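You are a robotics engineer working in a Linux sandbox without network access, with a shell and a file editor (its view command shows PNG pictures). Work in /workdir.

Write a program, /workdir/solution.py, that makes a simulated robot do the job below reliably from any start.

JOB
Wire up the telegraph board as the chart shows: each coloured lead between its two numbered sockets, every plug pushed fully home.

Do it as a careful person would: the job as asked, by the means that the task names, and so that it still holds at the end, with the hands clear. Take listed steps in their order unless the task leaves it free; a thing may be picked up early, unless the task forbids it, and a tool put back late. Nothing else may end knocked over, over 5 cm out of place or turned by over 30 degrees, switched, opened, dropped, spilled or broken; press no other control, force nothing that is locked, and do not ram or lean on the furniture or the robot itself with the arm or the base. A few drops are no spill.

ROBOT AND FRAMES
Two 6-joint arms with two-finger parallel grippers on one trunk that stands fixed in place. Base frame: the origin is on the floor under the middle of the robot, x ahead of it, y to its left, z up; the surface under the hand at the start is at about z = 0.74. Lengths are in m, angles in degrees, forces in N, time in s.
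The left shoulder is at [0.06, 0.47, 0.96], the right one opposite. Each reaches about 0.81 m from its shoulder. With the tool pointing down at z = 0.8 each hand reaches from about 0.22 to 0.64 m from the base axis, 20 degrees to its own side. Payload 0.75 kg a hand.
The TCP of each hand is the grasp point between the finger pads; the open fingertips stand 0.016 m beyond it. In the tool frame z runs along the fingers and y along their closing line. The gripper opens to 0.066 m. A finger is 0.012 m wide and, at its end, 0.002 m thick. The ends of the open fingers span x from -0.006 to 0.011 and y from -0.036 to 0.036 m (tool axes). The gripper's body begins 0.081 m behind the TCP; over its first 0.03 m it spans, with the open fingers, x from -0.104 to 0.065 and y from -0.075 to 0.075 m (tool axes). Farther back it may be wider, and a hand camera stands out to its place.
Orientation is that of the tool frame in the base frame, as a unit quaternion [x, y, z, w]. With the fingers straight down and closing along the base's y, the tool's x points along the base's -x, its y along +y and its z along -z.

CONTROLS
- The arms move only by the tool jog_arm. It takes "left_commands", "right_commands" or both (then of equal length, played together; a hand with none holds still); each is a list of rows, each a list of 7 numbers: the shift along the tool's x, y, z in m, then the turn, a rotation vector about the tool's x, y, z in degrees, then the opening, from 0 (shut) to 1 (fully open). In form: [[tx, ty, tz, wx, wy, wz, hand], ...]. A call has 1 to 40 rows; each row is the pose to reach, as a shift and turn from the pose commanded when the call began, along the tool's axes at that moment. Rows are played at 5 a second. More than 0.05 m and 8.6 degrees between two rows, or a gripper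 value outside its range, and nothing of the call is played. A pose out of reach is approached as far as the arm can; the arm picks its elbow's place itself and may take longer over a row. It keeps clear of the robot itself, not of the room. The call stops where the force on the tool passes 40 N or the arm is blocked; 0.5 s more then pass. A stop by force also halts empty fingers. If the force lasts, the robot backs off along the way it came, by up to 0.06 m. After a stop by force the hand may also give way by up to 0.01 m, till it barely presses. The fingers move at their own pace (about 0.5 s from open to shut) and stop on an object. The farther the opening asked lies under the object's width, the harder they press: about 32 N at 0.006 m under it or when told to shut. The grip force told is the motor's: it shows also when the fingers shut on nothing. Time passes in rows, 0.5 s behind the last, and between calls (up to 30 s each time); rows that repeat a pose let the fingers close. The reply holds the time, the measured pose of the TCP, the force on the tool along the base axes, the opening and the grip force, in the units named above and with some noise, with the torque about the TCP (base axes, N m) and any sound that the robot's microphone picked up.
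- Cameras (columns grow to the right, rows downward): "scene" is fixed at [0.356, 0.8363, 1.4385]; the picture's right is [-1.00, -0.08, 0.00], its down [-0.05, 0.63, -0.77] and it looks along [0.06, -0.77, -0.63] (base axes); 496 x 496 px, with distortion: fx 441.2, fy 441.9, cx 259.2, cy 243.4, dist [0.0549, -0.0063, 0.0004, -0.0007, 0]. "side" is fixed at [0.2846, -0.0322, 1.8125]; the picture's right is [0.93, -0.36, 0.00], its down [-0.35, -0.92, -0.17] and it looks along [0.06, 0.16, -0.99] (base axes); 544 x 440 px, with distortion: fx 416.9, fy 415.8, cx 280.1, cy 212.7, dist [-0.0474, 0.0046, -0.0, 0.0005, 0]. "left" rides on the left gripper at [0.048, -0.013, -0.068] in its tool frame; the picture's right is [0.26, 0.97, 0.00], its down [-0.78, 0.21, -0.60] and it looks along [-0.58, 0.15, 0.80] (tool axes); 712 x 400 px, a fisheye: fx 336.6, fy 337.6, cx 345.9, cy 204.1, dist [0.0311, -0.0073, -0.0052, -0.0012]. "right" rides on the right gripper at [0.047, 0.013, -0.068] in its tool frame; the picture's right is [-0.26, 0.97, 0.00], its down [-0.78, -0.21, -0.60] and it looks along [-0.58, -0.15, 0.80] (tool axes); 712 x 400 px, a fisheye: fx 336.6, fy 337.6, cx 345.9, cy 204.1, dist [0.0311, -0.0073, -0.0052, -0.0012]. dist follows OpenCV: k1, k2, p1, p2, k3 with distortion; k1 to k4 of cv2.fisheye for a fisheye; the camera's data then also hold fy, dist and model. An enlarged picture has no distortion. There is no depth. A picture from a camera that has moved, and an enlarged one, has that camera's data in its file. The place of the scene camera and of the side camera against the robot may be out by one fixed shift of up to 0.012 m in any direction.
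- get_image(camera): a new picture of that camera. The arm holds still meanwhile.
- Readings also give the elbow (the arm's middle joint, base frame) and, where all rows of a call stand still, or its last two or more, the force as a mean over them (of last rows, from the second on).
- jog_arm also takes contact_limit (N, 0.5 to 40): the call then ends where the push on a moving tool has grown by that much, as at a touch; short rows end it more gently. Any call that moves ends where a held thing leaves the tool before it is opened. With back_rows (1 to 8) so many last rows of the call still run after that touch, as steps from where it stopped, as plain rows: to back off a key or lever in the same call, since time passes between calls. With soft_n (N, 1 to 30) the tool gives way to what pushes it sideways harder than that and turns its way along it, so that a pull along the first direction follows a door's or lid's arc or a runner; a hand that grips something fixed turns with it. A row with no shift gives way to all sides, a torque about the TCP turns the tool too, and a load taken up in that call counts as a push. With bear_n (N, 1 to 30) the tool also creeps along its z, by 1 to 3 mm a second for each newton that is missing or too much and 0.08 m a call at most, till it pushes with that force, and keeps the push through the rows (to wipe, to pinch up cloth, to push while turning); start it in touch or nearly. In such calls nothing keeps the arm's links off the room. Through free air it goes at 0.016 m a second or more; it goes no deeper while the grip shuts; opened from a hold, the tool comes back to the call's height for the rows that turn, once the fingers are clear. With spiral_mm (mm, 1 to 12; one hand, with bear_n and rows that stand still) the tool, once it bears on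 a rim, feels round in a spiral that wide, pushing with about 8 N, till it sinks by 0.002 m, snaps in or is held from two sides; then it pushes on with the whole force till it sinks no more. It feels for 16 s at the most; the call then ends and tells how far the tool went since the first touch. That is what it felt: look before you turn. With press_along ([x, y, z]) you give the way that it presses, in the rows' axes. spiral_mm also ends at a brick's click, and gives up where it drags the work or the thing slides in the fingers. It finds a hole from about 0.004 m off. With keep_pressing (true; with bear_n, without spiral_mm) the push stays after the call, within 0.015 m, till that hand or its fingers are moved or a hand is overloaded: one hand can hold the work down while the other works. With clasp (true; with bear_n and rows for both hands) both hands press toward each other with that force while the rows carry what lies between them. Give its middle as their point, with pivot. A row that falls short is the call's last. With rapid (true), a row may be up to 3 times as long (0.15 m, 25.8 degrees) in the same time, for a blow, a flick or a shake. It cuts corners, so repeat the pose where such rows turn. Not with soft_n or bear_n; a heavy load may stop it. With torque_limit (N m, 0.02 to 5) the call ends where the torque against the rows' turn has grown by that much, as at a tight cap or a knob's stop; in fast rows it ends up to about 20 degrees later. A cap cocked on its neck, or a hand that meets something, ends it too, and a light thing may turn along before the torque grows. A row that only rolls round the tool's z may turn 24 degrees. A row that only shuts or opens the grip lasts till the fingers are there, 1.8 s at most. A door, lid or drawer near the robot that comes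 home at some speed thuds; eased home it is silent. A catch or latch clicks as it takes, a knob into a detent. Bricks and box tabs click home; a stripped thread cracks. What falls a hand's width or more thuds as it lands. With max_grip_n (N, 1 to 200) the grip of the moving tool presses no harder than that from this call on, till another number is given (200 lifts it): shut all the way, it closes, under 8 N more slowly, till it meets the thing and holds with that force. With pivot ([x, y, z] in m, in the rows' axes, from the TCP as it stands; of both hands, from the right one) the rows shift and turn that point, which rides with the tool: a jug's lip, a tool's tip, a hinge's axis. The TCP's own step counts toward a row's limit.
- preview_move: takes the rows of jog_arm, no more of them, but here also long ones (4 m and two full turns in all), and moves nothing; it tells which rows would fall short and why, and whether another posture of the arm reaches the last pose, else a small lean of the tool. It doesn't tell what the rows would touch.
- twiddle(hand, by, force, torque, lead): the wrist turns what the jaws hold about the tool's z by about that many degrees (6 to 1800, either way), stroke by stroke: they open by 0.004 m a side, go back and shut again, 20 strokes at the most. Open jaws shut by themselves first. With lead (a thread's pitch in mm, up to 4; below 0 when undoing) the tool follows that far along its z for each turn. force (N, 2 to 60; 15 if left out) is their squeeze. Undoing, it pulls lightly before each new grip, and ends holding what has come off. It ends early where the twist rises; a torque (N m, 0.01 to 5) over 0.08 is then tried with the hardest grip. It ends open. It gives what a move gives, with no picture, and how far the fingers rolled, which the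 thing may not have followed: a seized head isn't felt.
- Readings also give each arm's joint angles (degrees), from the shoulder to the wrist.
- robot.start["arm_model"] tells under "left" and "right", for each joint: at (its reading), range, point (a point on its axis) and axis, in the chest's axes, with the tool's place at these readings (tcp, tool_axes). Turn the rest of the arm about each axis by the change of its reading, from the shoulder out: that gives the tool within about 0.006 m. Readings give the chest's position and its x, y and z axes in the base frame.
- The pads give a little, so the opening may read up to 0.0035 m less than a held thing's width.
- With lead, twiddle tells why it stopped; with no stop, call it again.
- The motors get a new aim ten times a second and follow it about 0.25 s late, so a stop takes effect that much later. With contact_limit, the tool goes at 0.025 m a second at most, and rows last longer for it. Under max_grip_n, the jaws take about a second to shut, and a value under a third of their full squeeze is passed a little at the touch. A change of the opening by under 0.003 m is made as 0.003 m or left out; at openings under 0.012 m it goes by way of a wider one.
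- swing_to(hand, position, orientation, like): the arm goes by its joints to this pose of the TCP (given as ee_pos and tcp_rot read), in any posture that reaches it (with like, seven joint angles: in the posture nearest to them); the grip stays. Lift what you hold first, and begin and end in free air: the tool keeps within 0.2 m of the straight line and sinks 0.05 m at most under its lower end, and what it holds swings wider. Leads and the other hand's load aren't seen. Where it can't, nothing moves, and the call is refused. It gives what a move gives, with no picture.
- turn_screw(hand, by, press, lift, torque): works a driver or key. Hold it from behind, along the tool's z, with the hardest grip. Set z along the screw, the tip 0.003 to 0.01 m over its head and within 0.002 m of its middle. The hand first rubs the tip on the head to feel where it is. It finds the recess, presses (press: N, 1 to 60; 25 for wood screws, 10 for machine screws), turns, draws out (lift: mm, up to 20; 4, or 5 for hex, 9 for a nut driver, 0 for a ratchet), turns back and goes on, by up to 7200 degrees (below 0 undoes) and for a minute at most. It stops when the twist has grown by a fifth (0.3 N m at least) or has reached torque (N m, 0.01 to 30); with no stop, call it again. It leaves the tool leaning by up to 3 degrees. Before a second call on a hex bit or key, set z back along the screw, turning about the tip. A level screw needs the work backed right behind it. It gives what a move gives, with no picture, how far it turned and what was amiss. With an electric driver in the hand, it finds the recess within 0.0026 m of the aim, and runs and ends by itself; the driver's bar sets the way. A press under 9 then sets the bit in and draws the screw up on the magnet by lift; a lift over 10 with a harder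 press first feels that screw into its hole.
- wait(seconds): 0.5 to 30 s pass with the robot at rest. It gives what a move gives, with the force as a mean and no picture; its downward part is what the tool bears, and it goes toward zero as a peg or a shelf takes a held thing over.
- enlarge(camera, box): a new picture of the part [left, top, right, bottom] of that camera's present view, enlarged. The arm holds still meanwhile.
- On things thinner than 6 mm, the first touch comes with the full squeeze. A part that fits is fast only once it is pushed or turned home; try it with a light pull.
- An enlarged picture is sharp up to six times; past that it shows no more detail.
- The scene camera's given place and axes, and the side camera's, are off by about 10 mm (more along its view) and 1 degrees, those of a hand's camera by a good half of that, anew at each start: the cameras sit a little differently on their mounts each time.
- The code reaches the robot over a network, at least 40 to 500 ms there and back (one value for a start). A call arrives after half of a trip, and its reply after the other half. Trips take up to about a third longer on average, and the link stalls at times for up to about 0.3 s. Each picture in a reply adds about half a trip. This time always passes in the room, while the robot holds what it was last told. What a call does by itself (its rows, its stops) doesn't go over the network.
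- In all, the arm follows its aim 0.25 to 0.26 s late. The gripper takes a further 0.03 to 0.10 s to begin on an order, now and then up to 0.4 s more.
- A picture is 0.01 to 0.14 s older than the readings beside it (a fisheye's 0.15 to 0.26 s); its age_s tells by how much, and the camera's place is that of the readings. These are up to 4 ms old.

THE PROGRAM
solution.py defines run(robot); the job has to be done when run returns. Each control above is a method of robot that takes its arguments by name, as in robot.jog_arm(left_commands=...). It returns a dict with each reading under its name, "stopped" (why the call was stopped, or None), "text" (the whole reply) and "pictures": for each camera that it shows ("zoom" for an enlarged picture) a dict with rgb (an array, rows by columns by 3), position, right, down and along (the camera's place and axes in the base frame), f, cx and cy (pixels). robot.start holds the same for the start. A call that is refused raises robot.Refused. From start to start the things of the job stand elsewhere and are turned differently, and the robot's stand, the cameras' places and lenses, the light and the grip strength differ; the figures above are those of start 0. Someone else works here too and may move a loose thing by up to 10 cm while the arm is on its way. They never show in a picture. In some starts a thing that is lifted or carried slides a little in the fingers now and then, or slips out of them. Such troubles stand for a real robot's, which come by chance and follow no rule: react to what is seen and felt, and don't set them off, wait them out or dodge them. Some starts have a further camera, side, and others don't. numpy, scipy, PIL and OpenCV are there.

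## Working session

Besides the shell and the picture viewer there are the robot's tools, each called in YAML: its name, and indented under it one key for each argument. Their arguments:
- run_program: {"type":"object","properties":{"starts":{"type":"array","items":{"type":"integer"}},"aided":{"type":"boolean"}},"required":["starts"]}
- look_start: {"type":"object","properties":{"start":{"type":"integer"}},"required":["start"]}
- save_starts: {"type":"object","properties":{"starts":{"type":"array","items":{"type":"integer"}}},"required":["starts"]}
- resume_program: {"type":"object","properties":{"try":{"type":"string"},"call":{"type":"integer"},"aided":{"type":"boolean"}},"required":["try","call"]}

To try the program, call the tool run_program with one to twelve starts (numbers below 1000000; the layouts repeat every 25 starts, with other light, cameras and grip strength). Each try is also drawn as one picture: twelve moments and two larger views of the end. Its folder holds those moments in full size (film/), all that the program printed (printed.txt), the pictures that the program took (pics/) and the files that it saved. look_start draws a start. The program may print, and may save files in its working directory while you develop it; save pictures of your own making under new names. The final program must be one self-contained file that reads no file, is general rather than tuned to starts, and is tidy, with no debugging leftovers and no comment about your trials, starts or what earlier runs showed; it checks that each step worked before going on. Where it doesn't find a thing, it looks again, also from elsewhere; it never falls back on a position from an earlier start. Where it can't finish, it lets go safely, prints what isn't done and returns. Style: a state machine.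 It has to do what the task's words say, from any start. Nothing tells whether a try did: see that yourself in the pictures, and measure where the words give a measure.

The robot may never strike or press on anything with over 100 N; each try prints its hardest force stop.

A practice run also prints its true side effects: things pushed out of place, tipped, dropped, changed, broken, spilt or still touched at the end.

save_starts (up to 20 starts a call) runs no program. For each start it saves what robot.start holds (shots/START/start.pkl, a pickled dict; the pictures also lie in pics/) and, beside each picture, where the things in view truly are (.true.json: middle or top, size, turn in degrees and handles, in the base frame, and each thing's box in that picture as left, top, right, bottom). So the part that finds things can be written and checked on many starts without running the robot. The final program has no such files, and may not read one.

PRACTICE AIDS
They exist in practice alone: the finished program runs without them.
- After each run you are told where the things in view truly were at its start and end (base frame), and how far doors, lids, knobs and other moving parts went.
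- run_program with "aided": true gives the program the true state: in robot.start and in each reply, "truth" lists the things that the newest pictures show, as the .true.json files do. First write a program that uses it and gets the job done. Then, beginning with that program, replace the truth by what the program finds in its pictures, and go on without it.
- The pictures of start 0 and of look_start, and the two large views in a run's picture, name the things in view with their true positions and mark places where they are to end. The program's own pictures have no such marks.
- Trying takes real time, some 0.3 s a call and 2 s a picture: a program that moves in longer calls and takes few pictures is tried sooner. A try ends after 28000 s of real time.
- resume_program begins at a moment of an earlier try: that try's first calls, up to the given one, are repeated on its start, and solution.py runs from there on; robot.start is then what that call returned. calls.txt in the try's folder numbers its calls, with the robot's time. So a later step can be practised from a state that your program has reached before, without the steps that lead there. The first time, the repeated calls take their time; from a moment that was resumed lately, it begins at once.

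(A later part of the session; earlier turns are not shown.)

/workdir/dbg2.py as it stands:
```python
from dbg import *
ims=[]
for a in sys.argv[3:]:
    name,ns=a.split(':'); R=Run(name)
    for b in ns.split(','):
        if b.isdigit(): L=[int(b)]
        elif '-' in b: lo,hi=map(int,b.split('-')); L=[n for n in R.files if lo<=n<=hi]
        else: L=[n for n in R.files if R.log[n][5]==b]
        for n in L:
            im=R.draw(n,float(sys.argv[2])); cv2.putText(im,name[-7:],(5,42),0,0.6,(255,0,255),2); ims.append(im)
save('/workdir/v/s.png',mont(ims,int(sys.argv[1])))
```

```bash
cd /workdir && grep -v "hold \|lower" runs/025_start38/out.txt | awk -F'[][]' '$2<=790' | cut -c1-170; python3 dbg2.py 3 0.75 025_start38:84-110
```

```text
[42] face [545.3  95.7 778.1] -0.45
[47] pick_up white l (22, 0, 0) [386. -31. 748.] h-28 -> 1 cost 0.0
[55]   grasp ('body', np.float64(-0.0145)) w 0.0117 off [ 3.6  0.6 11.1] plug dz 0.2 open 28.1
[57] draw_free
[82]   push 1 aim [0. 0.] IN snap n 7 8 ring [-0.   0.5  1. ] entry [-1.   0.5 -0.5] idle 6.0 2.7/13 3.2/9 5.2/10 6.6/14 7.5/18 9.6/16 10.9/21 12.4/25 12.8/24
[85]   gap 1 0.3 [0.4 0.2] ag 1.0 ring None
[109] !! find_plug: no white plug was found within reach
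[109] recover
[132] !! find_plug: no white plug was found within reach
[132] recover
[155] !! find_plug: no white plug was found within reach
[155] recover
[178] !! find_plug: no white plug was found within reach
[178] recover
[201] !! find_plug: no white plug was found within reach
[201] recover
[206] pick_up green l (22, 10, 0) [497.  97. 748.] h-80 -> [371. -16. 748.] h-30 cost 3.3
[215]   grasp ('body', np.float64(-0.0145)) w 0.012 off [ 4.1 -0.2 14.1] plug dz 4.2 open 27.8
[217] !! pick_up: the plug does not sit in the fingers as it should
[217] recover
[220] lay_down green l (22, 10, 0) [436. 128. 804.] h-65 -> [372.  70. 748.] h30 cost 2.1
[235] pick_up green l (22, 0, 0) [368.  69. 747.] h-34 -> [369. -23. 748.] h-0 cost 0.4
[243]   grasp ('body', np.float64(-0.0145)) w 0.0117 off [ 3.9  0.4 12.1] plug dz -1.2 open 27.8
[245] draw_free
[251] lay_down green l (22, 0, 0) [371.  68. 747.] h-34 -> [369. -23. 748.] h-0 cost 0.4
[260] pick_up green r (22, 0, 0) [368. -25. 748.] h11 -> 10 cost 0.0
[270]   grasp ('body', np.float64(-0.0145)) w 0.012 off [ 4.4 -2.7 12.9] plug dz -0.8 open 28.1
[290]   push 10 aim [0. 0.] IN snap n 7 7 ring [ 0.   0.2 -0.1] entry [ 0.9 -0.1  0.5] idle 6.0 3.2/13 6.6/5 8.0/10 8.7/14 9.8/20 11.0/21 13.8/24 14.6/25
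[293]   gap 10 -0.5 [ 0.1 -0.8] ag 0.95 ring [-0.  0.  0.]
[298] pick_up green r (35, 0, 0) [409.  74. 748.] h81 -> 8 cost 0.5
[309]   grasp ('body', np.float64(-0.0235)) w 0.0117 off [-2.4  2.  17.6] plug dz -0.2 open 18.7
[325]   push 8 aim [0. 0.] JAM SILENT n 7 3 ring [-0.   0.1 -0.1] entry [ 0.7 -0.4 -0.6] idle 6.0 1.9/12 2.0/8 2.1/15 2.3/21
[341]   push 8 aim [0. 0.] IN snap n 7 6 ring [-0.  -0.   0.2] entry [ 0.6 -0.2 -0.1] idle 5.0 4.0/6 7.0/4 9.2/10 10.0/13 11.4/15 14.2/12 15.2/22
[344]   gap 8 0.2 [-0.6 -0.5] ag 0.94 ring [-0.  -0.9 -0.3]
[350] pick_up blue r (22, 0, 0) [ 483. -219.  747.] h6 -> 9 cost 0.0
[359]   grasp ('body', np.float64(-0.0145)) w 0.0117 off [ 4.3 -0.2 11.4] plug dz 0.3 open 27.8
[361] draw_free
[386]   push 9 aim [0. 0.] IN snap n 6 9 ring [ 0.   0.1 -0.2] entry [ 0.2 -0.  -0.5] idle 6.0 1.5/10 3.0/10 3.3/12 5.3/14 7.6/14 8.7/20 9.0/20 12.0/14 13.3/22 14.1/27
[389]   gap 9 0.1 [-0.4  0.1] ag 0.98 ring [-0.   0.1  0.3]
[393] pick_up blue r (22, 0, 0) [420. -90. 748.] h20 -> [389. -23. 748.] h-0 cost 0.5
[400]   grasp ('body', np.float64(-0.0145)) w 0.012 off [ 3.6 -0.6 11.8] plug dz -0.1 open 27.8
[402] lay_down blue r (22, 0, 0) [420. -90. 748.] h19 -> [389. -23. 748.] h-0 cost 0.5
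[416] pick_up blue r (22, 0, 0) [409. -29. 747.] h51 -> [349. -23. 748.] h-0 cost 0.7
[423]   grasp ('body', np.float64(-0.0145)) w 0.0117 off [ 4.2 -0.5 11.9] plug dz 0.3 open 22.9
[425] lay_down blue r (22, 0, 0) [408. -28. 748.] h50 -> [349. -23. 748.] h-0 cost 0.7
[439] pick_up blue r (22, 0, 0) [353. -23. 748.] h64 -> [409. -23. 748.] h-0 cost 0.7
[446]   grasp ('body', np.float64(-0.0145)) w 0.012 off [ 3.5 -0.1 11.9] plug dz 0.2 open 27.8
[448] lay_down blue r (22, 0, 0) [353. -22. 748.] h63 -> [409. -23. 748.] h-0 cost 0.7
[458] pick_up blue l (22, -10, 0) [400. -25. 747.] h36 -> 6 cost 2.7
[469]   grasp ('body', np.float64(-0.0145)) w 0.012 off [ 2.6  0.3 14.3] plug dz -0.1 open 27.8
[490]   push 6 aim [0. 0.] IN snap n 7 7 ring [0.  0.2 0.2] entry [-1.5 -0.7  0.1] idle 7.0 3.9/10 4.9/10 7.0/10 8.5/11 9.7/19 10.5/15 13.6/22 14.5/26
[493]   gap 6 0.4 [0.2 0.1] ag 1.0 ring [-0.  -0.2  0.1]
[495] pick_up yellow l (18, 0, 0) [450. 387. 747.] h2 -> 4 cost 0.4
[503]   grasp ('body', np.float64(-0.0145)) w 0.0117 off [ 3.8 -0.7 11.3] plug dz 0.9 open 27.8
[505] draw_free
[530]   push 4 aim [0. 0.] IN snap n 6 8 ring [0.  0.3 0.3] entry [ 0.4  0.7 -0.8] idle 7.0 0.9/10 3.1/7 5.1/10 7.0/11 8.3/12 9.6/20 11.1/16 13.8/18 13.8/30
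[533]   gap 4 0.2 [0.4 0.3] ag 1.0 ring [-0.  0.  0.]
[535] pick_up yellow l (35, 10, 0) [405.  91. 748.] h-38 -> 7 cost 3.2
[544]   grasp ('body', np.float64(-0.0145)) w 0.012 off [ 5.6  0.2 15.2] plug dz -0.4 open 27.8
[565]   push 7 aim [0. 0.] IN SILENT n 8 7 ring [ 0.   0.  -0.5] entry [-1.7  0.   0.6] idle 5.0 4.2/7 5.5/6 6.8/12 7.4/15 10.7/13 11.9/16 12.2/21 12.6/20
[568]   gap 7 2.3 [-2.1 -0.4] ag 1.0 ring [-0.   0.1  0.1]
[585]   push 7 aim [0. 0.] IN SILENT n 0 6 ring [-0.   0.1  0.1] entry [10.8 -1.   0.4] idle 12.0 10.9/12 10.8/14 11.0/20 11.9/21 12.0/26 11.8/24
[588]   gap 7 2.1 [ 0.1 -0.7] ag 1.0 ring [-0.   0.1  0.1]
[601]   push 7 aim [0. 0.] IN SILENT n 0 5 ring [-0.   0.1  0.1] entry [11.  -1.9  0.7] idle 13.0 11.1/13 11.0/15 11.1/16 11.2/20 11.2/26
[604]   gap 7 2.1 [ 0.4 -0.7] ag 1.0 ring [-0.  -0.1  0. ]
[626]   push 7 aim [0. 0.] IN SILENT n 0 11 ring [-0.  -0.1  0. ] entry [11.4 -1.  -0. ] idle 8.0 11.4/8 11.4/12 11.4/15 11.5/22 11.8/28 11.7/26 11.8/21 11.7/6 11.9/10 12
[629]   gap 7 2.5 [2.1 0.2] ag 0.96 ring None
[646]   push 7 aim [0. 0.] IN SILENT n 0 6 ring None entry [10.8 -0.7  0.3] idle 11.0 11.0/11 10.8/17 10.9/19 12.0/21 12.4/27 12.5/29
[649]   gap 7 1.5 [ 0.1 -1.1] ag 1.0 ring [-0.   0.1  0.1]
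[665]   push 7 aim [0. 0.] IN snap n 0 5 ring [-0.   0.1  0.1] entry [11.8 -0.8 -0.1] idle 12.0 11.8/12 12.0/15 12.0/17 12.7/19 13.3/26
[667] !! confirm: the plug does not go home in socket 7
[667] recover
[670] pick_up red l (22, 0, 0) [402. 201. 748.] h76 -> 2 cost 0.0
[679]   grasp ('body', np.float64(-0.0145)) w 0.0117 off [ 3.8  0.5 12.4] plug dz -0.7 open 27.6
[681] draw_free
[682] HEARD thud
[710]   push 2 aim [0. 0.] IN snap n 7 12 ring [-0.   0.5  0.6] entry [0.1 1.  0.7] idle 6.0 1.9/11 3.5/9 3.9/11 6.2/12 7.0/13 8.2/17 10.1/21 10.2/26 10.4/26 10.6/23 12.4
[713]   gap 2 0.2 [0.7 0.1] ag 0.96 ring None
[717] pick_up red l (22, 0, 0) [429. 161. 747.] h-52 -> 5 cost 0.0
[719] !! pick_up: the plug does not lie as planned
[719] recover
[722] pick_up red l (22, 0, 0) [429. 161. 747.] h-54 -> 5 cost 0.0
[736] !! pick_up: the fingers shut to 13.3 mm, which is not a plug
[736] recover
[740] pick_up red l (22, 0, 0) [431. 170. 748.] h-59 -> 5 cost 0.0
[749]   grasp ('body', np.float64(-0.0145)) w 0.0122 off [ 4.7 -1.6 12.1] plug dz -0.6 open 28.1
[774]   push 5 aim [0. 0.] IN SILENT n 8 11 ring [0.  0.1 0. ] entry [-1.3  0.1  0.4] idle 7.0 3.4/13 4.2/13 7.5/10 8.3/18 8.6/20 10.2/17 10.6/22 11.8/31 12.0/27 12.4/18 
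[777]   gap 5 2.3 [-0.3 -0.2] ag 0.99 ring [-0.  -0.1  0.2]
```

View /workdir/v/s.png

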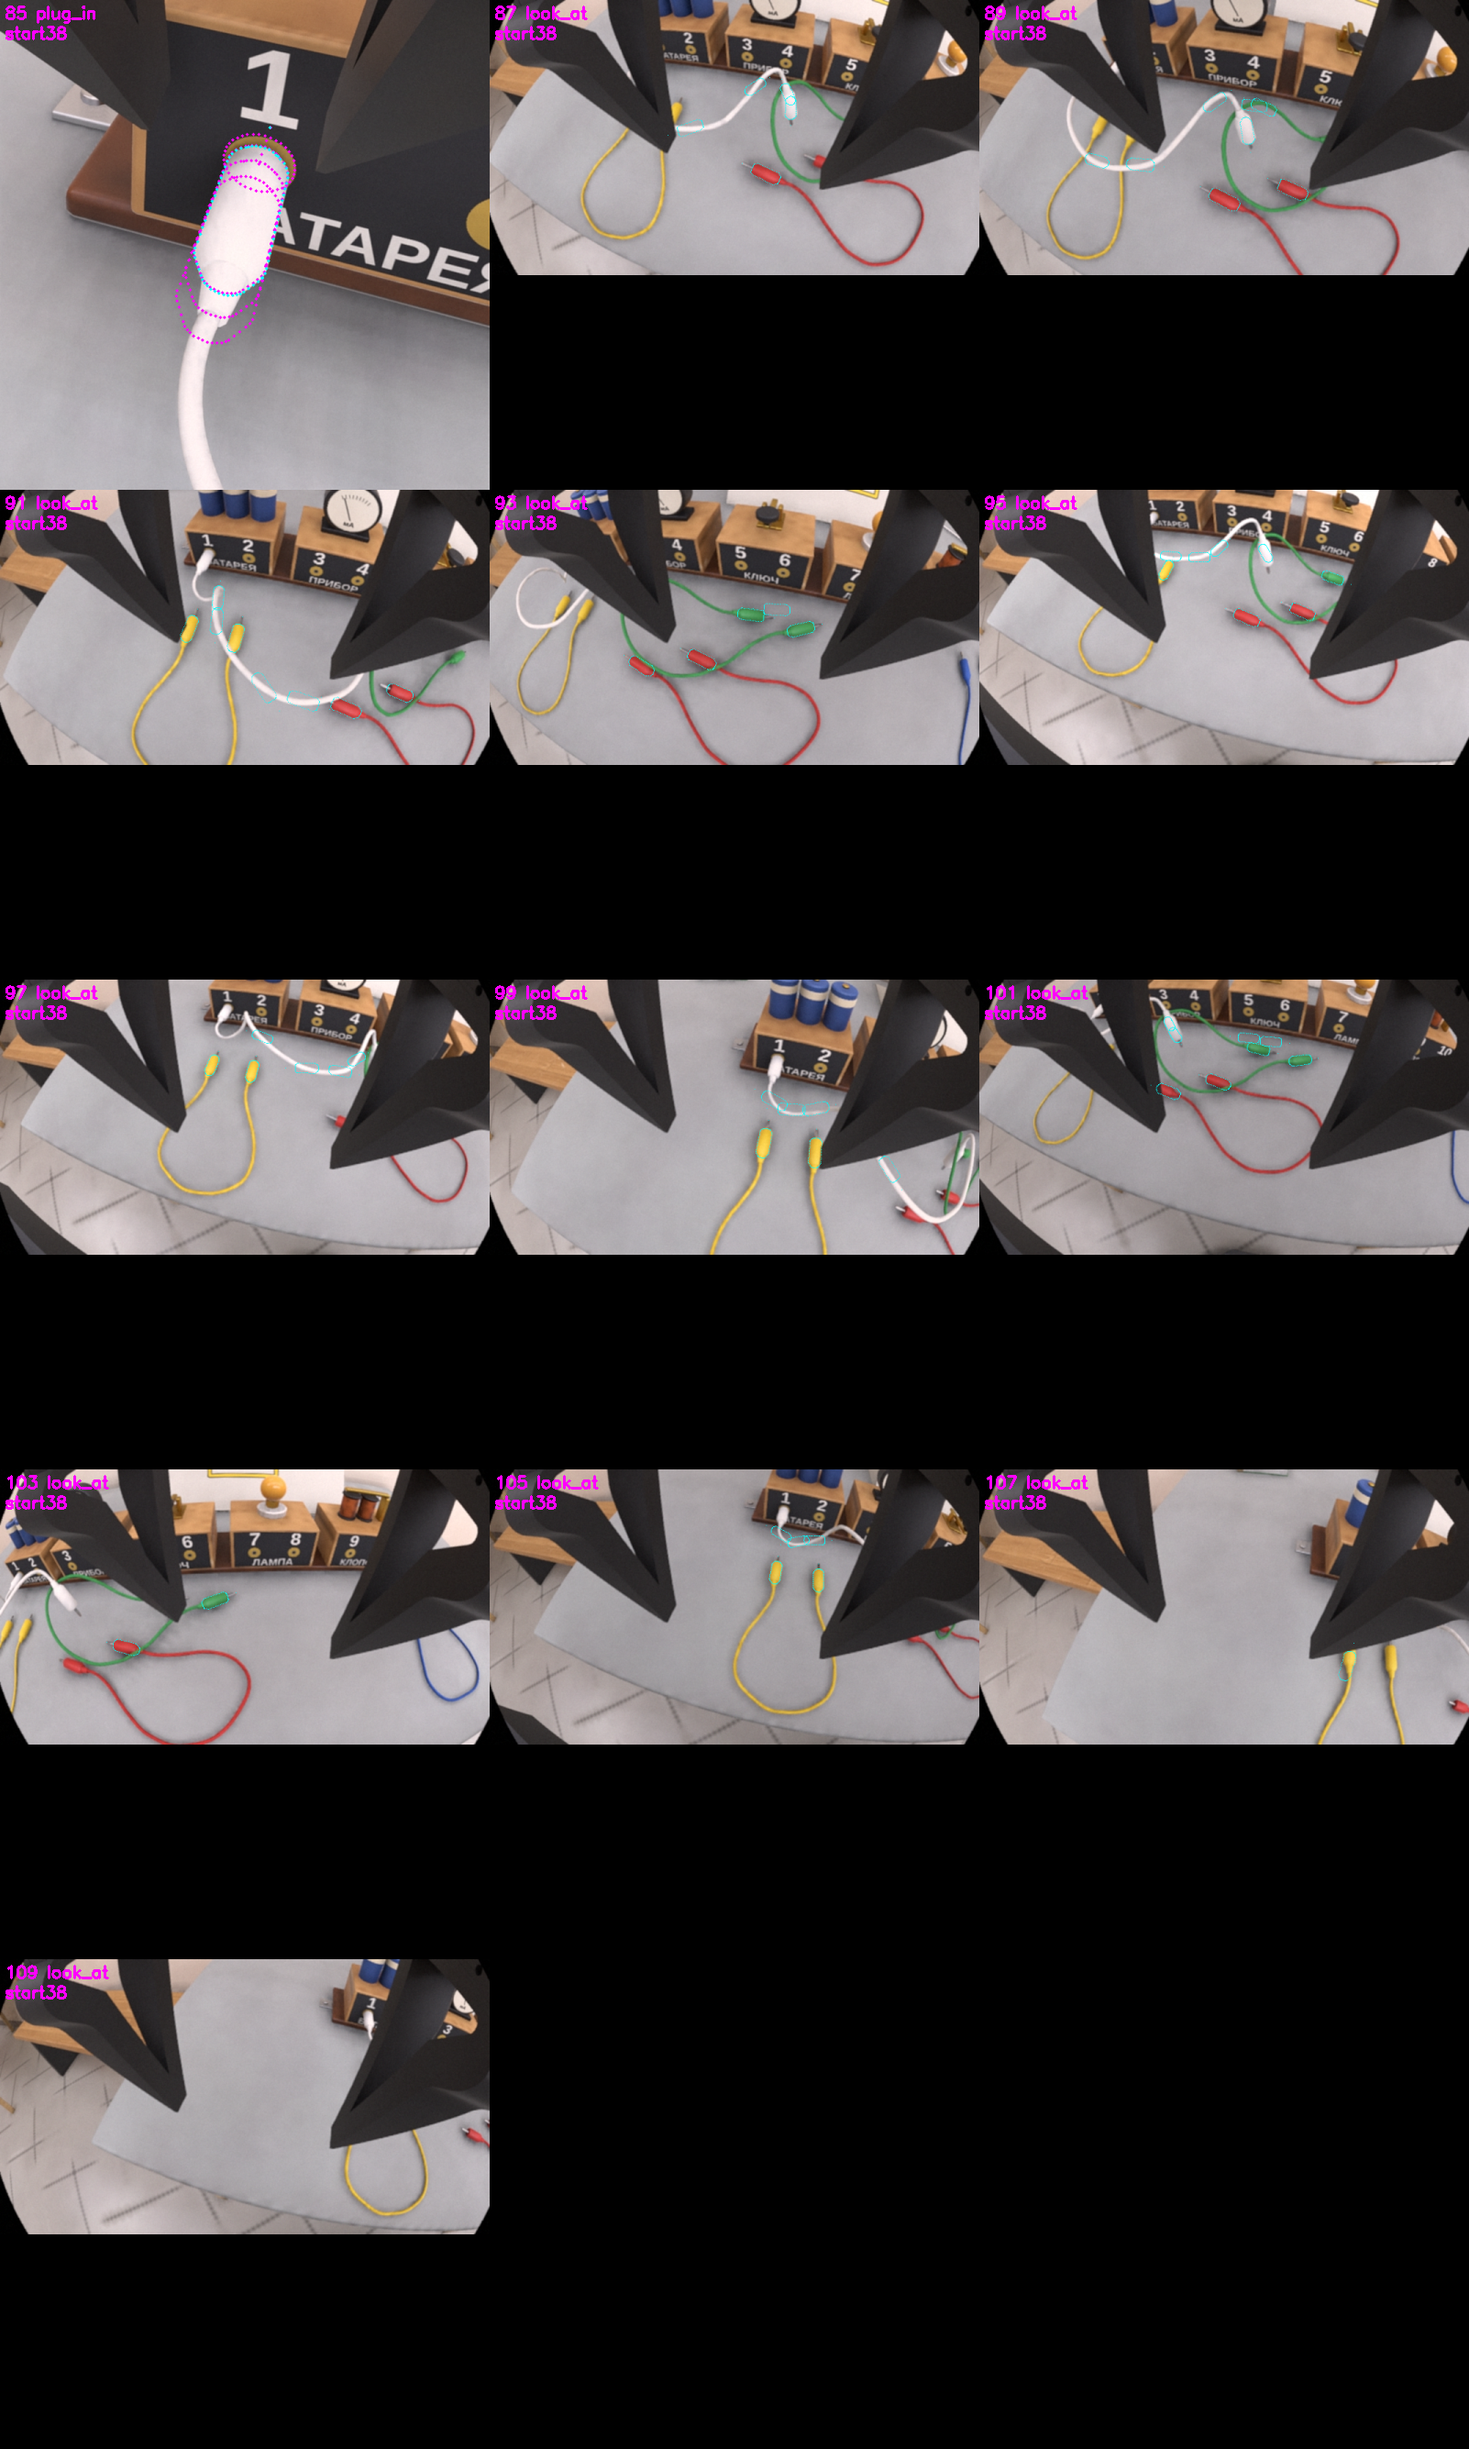

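```bash
cd /workdir && wc -l src/*.py && cat src/a_core.py src/b_arm.py
```

```text
  213 src/a_core.py
  222 src/b_arm.py
  183 src/c_board.py
  240 src/d_plug.py
   45 src/e_chart.py
  170 src/f_plan.py
  497 src/g_job.py
  110 src/z_dev.py
 1680 total
"""Wire up the telegraph board as its chart shows.

Both arms first calibrate themselves on the board's sockets. The chart is then read, and the
plugs are found, picked up, measured in the fingers and pushed home one by one. A plug that only
the other arm can reach is first laid down between the two. Every step is checked in a picture.

Lengths are in metres; angles are in degrees, except joint angles, which are in radians.
"""
import itertools
from collections import Counter, namedtuple

import cv2
import numpy as np
from scipy import ndimage
from scipy.optimize import least_squares
from scipy.spatial import ConvexHull
from scipy.spatial.transform import Rotation

HANDS = ("left", "right")
ZERO, UP = np.zeros(3), np.array([0.0, 0.0, 1.0])
TABLE_Z = 0.74


class Trouble(Exception):
    """A step did not work out; the state machine decides what follows."""


# ---------------------------------------------------------------- geometry

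def unit(v):
    v = np.asarray(v, float)
    return v / np.linalg.norm(v, axis=-1, keepdims=True)


def capped(v, length):
    return v * min(1.0, length / (np.linalg.norm(v) + 1e-12))


def ramp(value, low, high):
    """0 up to low, 1 from high on."""
    return np.clip((value - low) / (high - low), 0, 1)


def peak_offset(before, peak, after):
    """Where the top of the parabola through three neighbouring values lies."""
    return np.clip(0.5 * (before - after) / (before - 2 * peak + after - 1e-9), -0.5, 0.5)


def spin(vector):
    """Rotation matrix of a rotation vector in radians."""
    return cv2.Rodrigues(np.asarray(vector, float))[0]


def spin_of(matrix):
    return Rotation.from_matrix(matrix).as_rotvec()


def about(axis, degrees):
    return spin(unit(axis) * np.radians(degrees))


def level(heading):
    """Horizontal unit vector with this heading."""
    return np.array([np.cos(np.radians(heading)), np.sin(np.radians(heading)), 0.0])


def heading_of(v):
    return np.degrees(np.arctan2(v[1], v[0]))


def angle_between(a, b):
    return np.degrees(np.arccos(np.clip(unit(a) @ unit(b), -1, 1)))


def turn_about(axis, a, b):
    """The turn about an axis, in radians, that takes a to b's side of it."""
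    a, b = a - axis * (axis @ a), b - axis * (axis @ b)
    return np.arctan2(axis @ np.cross(a, b), a @ b)


def attitude(heading, tilt, lean=0.0):
    """Tool axes: fingers down, tipped forward by tilt, tipped to the left by lean, then turned."""
    down = np.diag([-1.0, 1.0, -1.0])
    return about(UP, heading) @ about([1, 0, 0], lean) @ about([0, 1, 0], -tilt) @ down


class Pose:
    """A rigid frame: origin p and axes R (as columns)."""

    def __init__(self, p, R):
        self.p, self.R = np.array(p, float), np.array(R, float)

    def __matmul__(self, other):
        return Pose(self.p + self.R @ other.p, self.R @ other.R)

    def inverse(self):
        return Pose(-self.R.T @ self.p, self.R.T)

    def outward(self, points):
        return np.asarray(points) @ self.R.T + self.p

    def inward(self, points):
        return (np.asarray(points) - self.p) @ self.R

    def shifted(self, shift):
        return Pose(self.p + shift, self.R)

    def angle_to(self, other):
        return np.degrees(np.linalg.norm(spin_of(self.R.T @ other.R)))

    def toward(self, other, part):
        return Pose(self.p + part * (other.p - self.p),
                    self.R @ spin(part * spin_of(self.R.T @ other.R)))


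# ---------------------------------------------------------------- the gripper's shape

# A finger in the tool's axes, with y counted outward from the face of its pad.
FULL_OPENING = 0.066
FINGER_MIDDLE, FINGER_END = 0.0037, 0.0158
FINGERTIP = np.array([(x, y, FINGER_END) for x in (-0.0016, 0.009) for y in (0, 0.002)])
FINGER_ROOT = np.array([(-0.0239, 0.0057, -0.0542), (-0.0239, 0.027, -0.0542),
                        (0.0207, 0.0057, -0.0434), (0.0207, 0.0248, -0.0434)])
KNUCKLE = np.array([(0.0172 + 0.0099 * np.cos(a), y, -0.0494 + 0.0099 * np.sin(a))
                    for a in np.radians(range(0, 360, 30)) for y in (0.0054, 0.0268)])
CARRIAGE = np.array(list(itertools.product((-0.0239, 0.0114), (0.0057, 0.04), (-0.051, -0.074))))
FINGER_PARTS = (np.vstack([FINGERTIP, FINGER_ROOT]), KNUCKLE, CARRIAGE)
FINGER_EDGES = np.vstack([np.linspace(a, b, count + 2)[1:-1] for a, b, count in (
    ((-0.01386, 0.003, -0.0242), (-0.0016, 0, FINGER_END), 12),
    ((-0.0016, 0, FINGER_END), (0.00905, 0, FINGER_END), 6),
    ((0.00822, 0.0019, FINGER_END), (0.01482, 0.0134, -0.0142), 12))])
FINGER_HULL = np.vstack([*np.linspace(FINGERTIP, FINGER_ROOT, 7), KNUCKLE[::3], CARRIAGE])
BODY_HULL = np.array([*itertools.product((-0.104, -0.08, -0.06), (-0.025, 0.025), (-0.081, -0.12)),
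                      *itertools.product((-0.035, 0, 0.035), (-0.075, 0.075), (-0.081, -0.11)),
                      *itertools.product((0.04, 0.07), (-0.035, 0.035), (-0.055, -0.1))])


def both_fingers(points, width):
    moved = points + [0, width / 2, 0]
    return np.vstack([moved, moved * [1, -1, 1]])


# ---------------------------------------------------------------- pictures

class Lens:
    """Projection of a fisheye picture or of an enlarged, undistorted one."""

    def __init__(self, data):
        self.k = np.array(data["dist"]) if data.get("model") == "fisheye" else None
        self.focal = np.array([data["f"], data.get("fy", data["f"])])
        self.centre = np.array([data["cx"], data["cy"]]) - (0 if self.k is None else 0.5)
        self.size = np.array(data["rgb"].shape[1::-1])

    def project(self, points):
        if self.k is None:
            scale = 1 / np.maximum(points[..., 2], 1e-4)
        else:
            r = np.hypot(points[..., 0], points[..., 1]) + 1e-12
            angle = np.minimum(np.arctan2(r, points[..., 2]), 1.35)
            scale = angle * np.polyval([*self.k[::-1], 1], angle * angle) / r
        return points[..., :2] * scale[..., None] * self.focal + self.centre

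    def shows(self, pixels, margin=2):
        inside = np.all((pixels >= margin) & (pixels <= self.size - 1 - margin), axis=-1)
        if self.k is not None:
            inside &= np.linalg.norm((pixels - self.centre) / self.focal, axis=-1) < 1.06
        return inside


def camera_pose(data):
    u, _, vt = np.linalg.svd(np.stack([data["right"], data["down"], data["along"]], 1))
    return Pose(data["position"], u @ vt)


class View:
    """A hand camera's picture, with the arm's state when it was taken."""

    def __init__(self, arm, data):
        self.arm, self.lens, self.rgb = arm, Lens(data), data["rgb"].astype(np.float32)
        self.q = arm.solve(camera_pose(data) @ arm.nominal_mount.inverse(), arm.q)
        self.width = arm.width
        self.update()

    def update(self):
        """Take over the arm's present calibration."""
        self.tool = self.arm.forward(self.q + self.arm.offsets)
        self.camera = self.tool @ self.arm.mount

    def project(self, points):
        return self.lens.project(self.camera.inward(points))

    def sample(self, pixels):
        """Colours at a two-dimensional array of pixels."""
        pixels = pixels.astype(np.float32)
        return cv2.remap(self.rgb, pixels[..., 0], pixels[..., 1], cv2.INTER_LINEAR,
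                         borderMode=cv2.BORDER_REPLICATE)

    def behind(self, corners, points, margin):
        """Whether a convex body covers these points, to within an angle in radians."""
        planes = ConvexHull(np.vstack([self.camera.p, corners]) - self.camera.p).equations
        normals = planes[np.abs(planes[:, 3]) < 1e-9, :3]
        return (unit(points - self.camera.p) @ normals.T < margin).all(-1)

    def shows(self, points, margin=0.01):
        """Whether these points are in the picture and not behind a finger."""
        seen = self.lens.shows(self.project(points), 4)
        y = self.tool.inward(points)[..., 1]
        for side in (-1, 1):
            across_pad = (side * self.arm.mount.p[1] > self.width / 2) | (side * y > self.width / 2 + 0.0015)
            for part in FINGER_PARTS:
                corners = self.tool.outward((part + [0, self.width / 2, 0]) * [1, side, 1])
                seen &= ~(across_pad & self.behind(corners, points, margin))
        return seen


# ---------------------------------------------------------------- arms

class Link:
    """The connection to the robot, with the newest value of each reading."""

    def __init__(self, robot):
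        self.robot, self.readings = robot, dict(robot.start)
        self.sounds = Counter()

    def call(self, name, **arguments):
        try:
            reply = getattr(self.robot, name)(**arguments)
        except self.robot.Refused as refusal:
            raise Trouble(f"{name} was refused: {refusal}")
        self.readings.update(reply)
        self.sounds.update(sound for sound in ("snap", "pop") if sound in (reply.get("heard") or ""))
        return reply


class Arm:
    """One arm. Poses are true ones: the readings corrected by the calibrated joint offsets."""

    JOINTS = [0, 1, 3, 4, 5, 6]
    SLACK = np.radians([0.1, 0.6, 0.35, 0, 0, 0])  # half of each large joint's dead band
    STIFFNESS = np.array([120, 350, 300, 60, 135, 20])  # N m per radian

    def __init__(self, link, hand):
        self.link, self.hand = link, hand
        self.side = 1.0 if hand == "left" else -1.0
        start = link.robot.start
        model = start["arm_model"][hand]
        chest = Pose(start["chest position"], np.transpose(start["chest axes"]))
        self.axes = unit(np.array(model["axis"])[self.JOINTS]) @ chest.R.T
        self.points = chest.outward(np.array(model["point"])[self.JOINTS])
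        self.rest = np.radians(model["at"])[self.JOINTS]
        self.limits = np.radians(model["range"])[self.JOINTS]
        u, _, vt = np.linalg.svd(np.transpose(model["tool_axes"]))
        self.rest_tool = chest @ Pose(model["tcp"], u @ vt)
        picture = start["pictures"][hand]
        self.nominal_mount = self.rest_tool.inverse() @ camera_pose(picture)
        self.lens = Lens(picture)
        self.grey = np.full(3, 140.0)  # the table's colour as this arm's camera shows it
        self.mount = self.nominal_mount
        self.offsets = np.zeros(6)
        self.q = self.rest.copy()
        self.lead = np.zeros(6)  # how far each joint's command is ahead of the joint
        self.opening = min(1.0, self.width / FULL_OPENING)

    # kinematics

    def chain(self, q):
        """The tool's pose, and each joint's axis and a point on it."""
        frame, axes, points = Pose(np.zeros(3), np.eye(3)), [], []
        for axis, point, turn in zip(self.axes, self.points, q - self.rest):
            axes.append(frame.R @ axis)
            points.append(frame.outward(point))
            R = spin(axis * turn)
            frame = frame @ Pose(point - R @ point, R)
        return frame @ self.rest_tool, np.array(axes), np.array(points)

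    def forward(self, q):
        return self.chain(q)[0]

    def jacobian(self, q):
        tool, axes, points = self.chain(q)
        return tool, np.vstack([np.cross(axes, tool.p - points).T, axes.T])

    def solve(self, pose, q):
        """Joint angles for a pose, from a nearby posture on."""
        for _ in range(40):
            tool, J = self.jacobian(q)
            miss = np.r_[pose.p - tool.p, spin_of(pose.R @ tool.R.T)]
            if np.abs(miss).max() < 1e-6:
                break
            step = np.linalg.solve(J.T @ J + 1e-6 * np.eye(6), J.T @ miss)
            q = q + step * min(1.0, 0.3 / np.abs(step).max())
        return q

    def posture(self, pose):
        """Joint angles for a pose, elbow up and wrist bent down, and the reach left to spare."""
        shoulder, elbow, wrist = self.points[[1, 2, 4]]
        upper, fore = np.linalg.norm(elbow - shoulder), np.linalg.norm(wrist - elbow)

        def triangle(centre):
            v = centre - shoulder
            d = np.linalg.norm(v)
            bend, lift = np.arccos(np.clip([(d * d - upper ** 2 - fore ** 2) / (2 * upper * fore),
                                            (d * d + upper ** 2 - fore ** 2) / (2 * upper * d)], -1, 1))
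            return v, bend, lift + np.arcsin(v[2] / d)

        v0, bend0, lift0 = triangle(wrist)
        v, bend, lift = triangle(pose.outward(self.rest_tool.inward(wrist)))
        turns = [turn_about(self.axes[0], v0, v), lift0 - lift, bend - bend0]
        R = spin(self.axes[0] * turns[0]) @ spin(self.axes[1] * turns[1]) @ spin(self.axes[2] * turns[2])
        z0, z = self.rest_tool.R[:, 2], R.T @ pose.R[:, 2]
        turns += [turn_about(self.axes[3], z0, z),
                  np.radians(angle_between(wrist - elbow, z) - angle_between(wrist - elbow, z0))]
        R = R @ spin(self.axes[3] * turns[3]) @ spin(self.axes[4] * turns[4])
        turns.append(turn_about(self.axes[5], self.rest_tool.R[:, 0], R.T @ pose.R[:, 0]))
        distance = np.linalg.norm(v)
        return (self.rest + turns + np.pi) % (2 * np.pi) - np.pi, min(upper + fore - distance, distance - 0.2)

    def ease(self, pose):
        """How well the arm can take a pose: 1 with room on all sides, 0 at a limit, below 0 not at all."""
        q, spare = self.posture(pose)
        q = q - self.offsets
        room = np.degrees(np.minimum(q - self.limits[:, 0], self.limits[:, 1] - q)).min()
        return min(1.0, (spare - 0.008) / 0.04, (room - 6) / 10, (np.degrees(q[4]) - 10) / 12,
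                   (115 - abs(np.degrees(q[3]))) / 20)

    # readings

    def reading(self, name):
        return self.link.readings[f"{self.hand}_{name}"]

    @property
    def width(self):
        return self.reading("width")

    @property
    def force(self):
        """The force that the tool exerts, with the joints' friction in it."""
        return -np.array(self.reading("ft_force"))

    @property
    def pose(self):
        return self.forward(self.q + self.offsets)

    def read_joints(self):
        read = Pose(self.reading("ee_pos"), Rotation.from_quat(self.reading("tcp_rot")).as_matrix())
        self.q = self.solve(read, np.radians(self.reading("joint angles"))[self.JOINTS])

    def look(self):
        return View(self, self.link.call("get_image", camera=self.hand)["pictures"][self.hand])

    def look_closely(self, point, span):
        """An enlarged picture of about span metres around a point."""
        seen = (self.pose @ self.mount).inward(point)
        half = np.clip(0.5 * span / np.linalg.norm(seen) * self.lens.focal[0], 50, 190)
        middle = np.clip(self.lens.project(seen), half, self.lens.size - half)
        box = [int(v) for v in np.r_[middle - half, middle + half]]
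        return View(self, self.link.call("enlarge", camera=self.hand, box=box)["pictures"]["zoom"])

    # motion

    def play(self, commands, pause=0):
        """Command these joint angles one after the other. Raises Trouble if the arm is stopped."""
        start = self.forward(self.q + self.lead)
        path = [start]
        for pose in map(self.forward, commands):
            count = int(max(np.linalg.norm(pose.p - path[-1].p) / 0.048, path[-1].angle_to(pose) / 8.2)) + 1
            path += [path[-1].toward(pose, (k + 1) / count) for k in range(count)]
        path = path[1:] + path[-1:] * pause
        while path:
            part, path = path[:40], path[40:]
            rows = [[*map(float, start.inward(pose.p)),
                     *map(float, np.degrees(spin_of(start.R.T @ pose.R))), self.opening] for pose in part]
            reply = self.link.call("jog_arm", **{f"{self.hand}_commands": rows})
            self.read_joints()
            if reply["stopped"] or "out of reach" in reply["text"]:
                self.lead = np.zeros(6)
                raise Trouble(f"the {self.hand} arm did not get there: {reply['stopped'] or 'out of reach'}")
            start = part[-1]
        self.lead = commands[-1] - self.q

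    def move(self, *poses, step=0.035, pause=0):
        """Go through these poses in free air, on straight lines where the wrist allows it."""
        q, here, lead, commands = self.q + self.offsets, self.pose, self.lead, []
        for pose in poses:
            if self.ease(pose) < -0.1:
                raise Trouble(f"a pose is out of the {self.hand} arm's reach")
            goal = self.posture(pose)[0]
            count = int(max(np.linalg.norm(pose.p - here.p) / step, here.angle_to(pose) / 6,
                            np.degrees(np.abs(goal - q).max()) / 9)) + 1
            parts = np.arange(1, count + 1) / count
            path = [self.posture(here.toward(pose, part))[0] for part in parts]
            if (np.abs(np.diff([q] + path, axis=0)).max() > np.radians(16)
                    or min(p[4] for p in path) < np.radians(8)):
                parts = np.arange(1, 2 * count + 1) / (2 * count)
                path = [self.posture(Pose(here.toward(pose, part).p, self.forward(q + part * (goal - q)).R))[0]
                        for part in parts]
            for point in path:
                lead = np.clip(lead + 2 * (point - q), -self.SLACK, self.SLACK)
                commands.append(point - self.offsets + lead)
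                q = point
            here = pose
        self.play(commands, pause)
        self.lead = lead

    def settle(self, pose, tolerance):
        """Make up for what the soft joints have left of a move."""
        for _ in range(3):
            if np.linalg.norm(pose.p - self.pose.p) > tolerance:
                self.play([self.posture(pose)[0] - self.offsets + self.lead], pause=1)

    def nudge(self, point, shift=ZERO, turn=ZERO, load=ZERO):
        """Shift a point that rides with the tool, turn the tool about it, and add to the force at it."""
        q = self.q + self.offsets
        tool, J = self.jacobian(q)
        R = spin(turn) @ tool.R
        motion = self.solve(Pose(tool.outward(point) + shift - R @ point, R), q) - q
        strain = J.T @ np.r_[load, np.cross(tool.R @ point, load)] / self.STIFFNESS
        self.play([self.q + self.lead + motion + strain])

    def creep(self, point, goal, way, step, turn=ZERO):
        """One step along a way, steering a point that rides with the tool onto the line to a goal."""
        miss = goal - self.pose.outward(point)
        self.nudge(point, step * way + 0.65 * capped(miss - way * (way @ miss), 0.005), turn)

    def press(self, point, force, turn):
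        """Bring the force at a point that rides with the tool nearer to this one."""
        self.nudge(point, turn=turn, load=0.85 * capped(force - self.force, 9))

    def relax(self):
        """Stop pressing on whatever the hand touches."""
        self.play([self.q + np.clip(self.lead, -self.SLACK, self.SLACK)])

    def set_fingers(self, width):
        self.opening = width / FULL_OPENING
        self.play([self.q + self.lead], pause=2)
```

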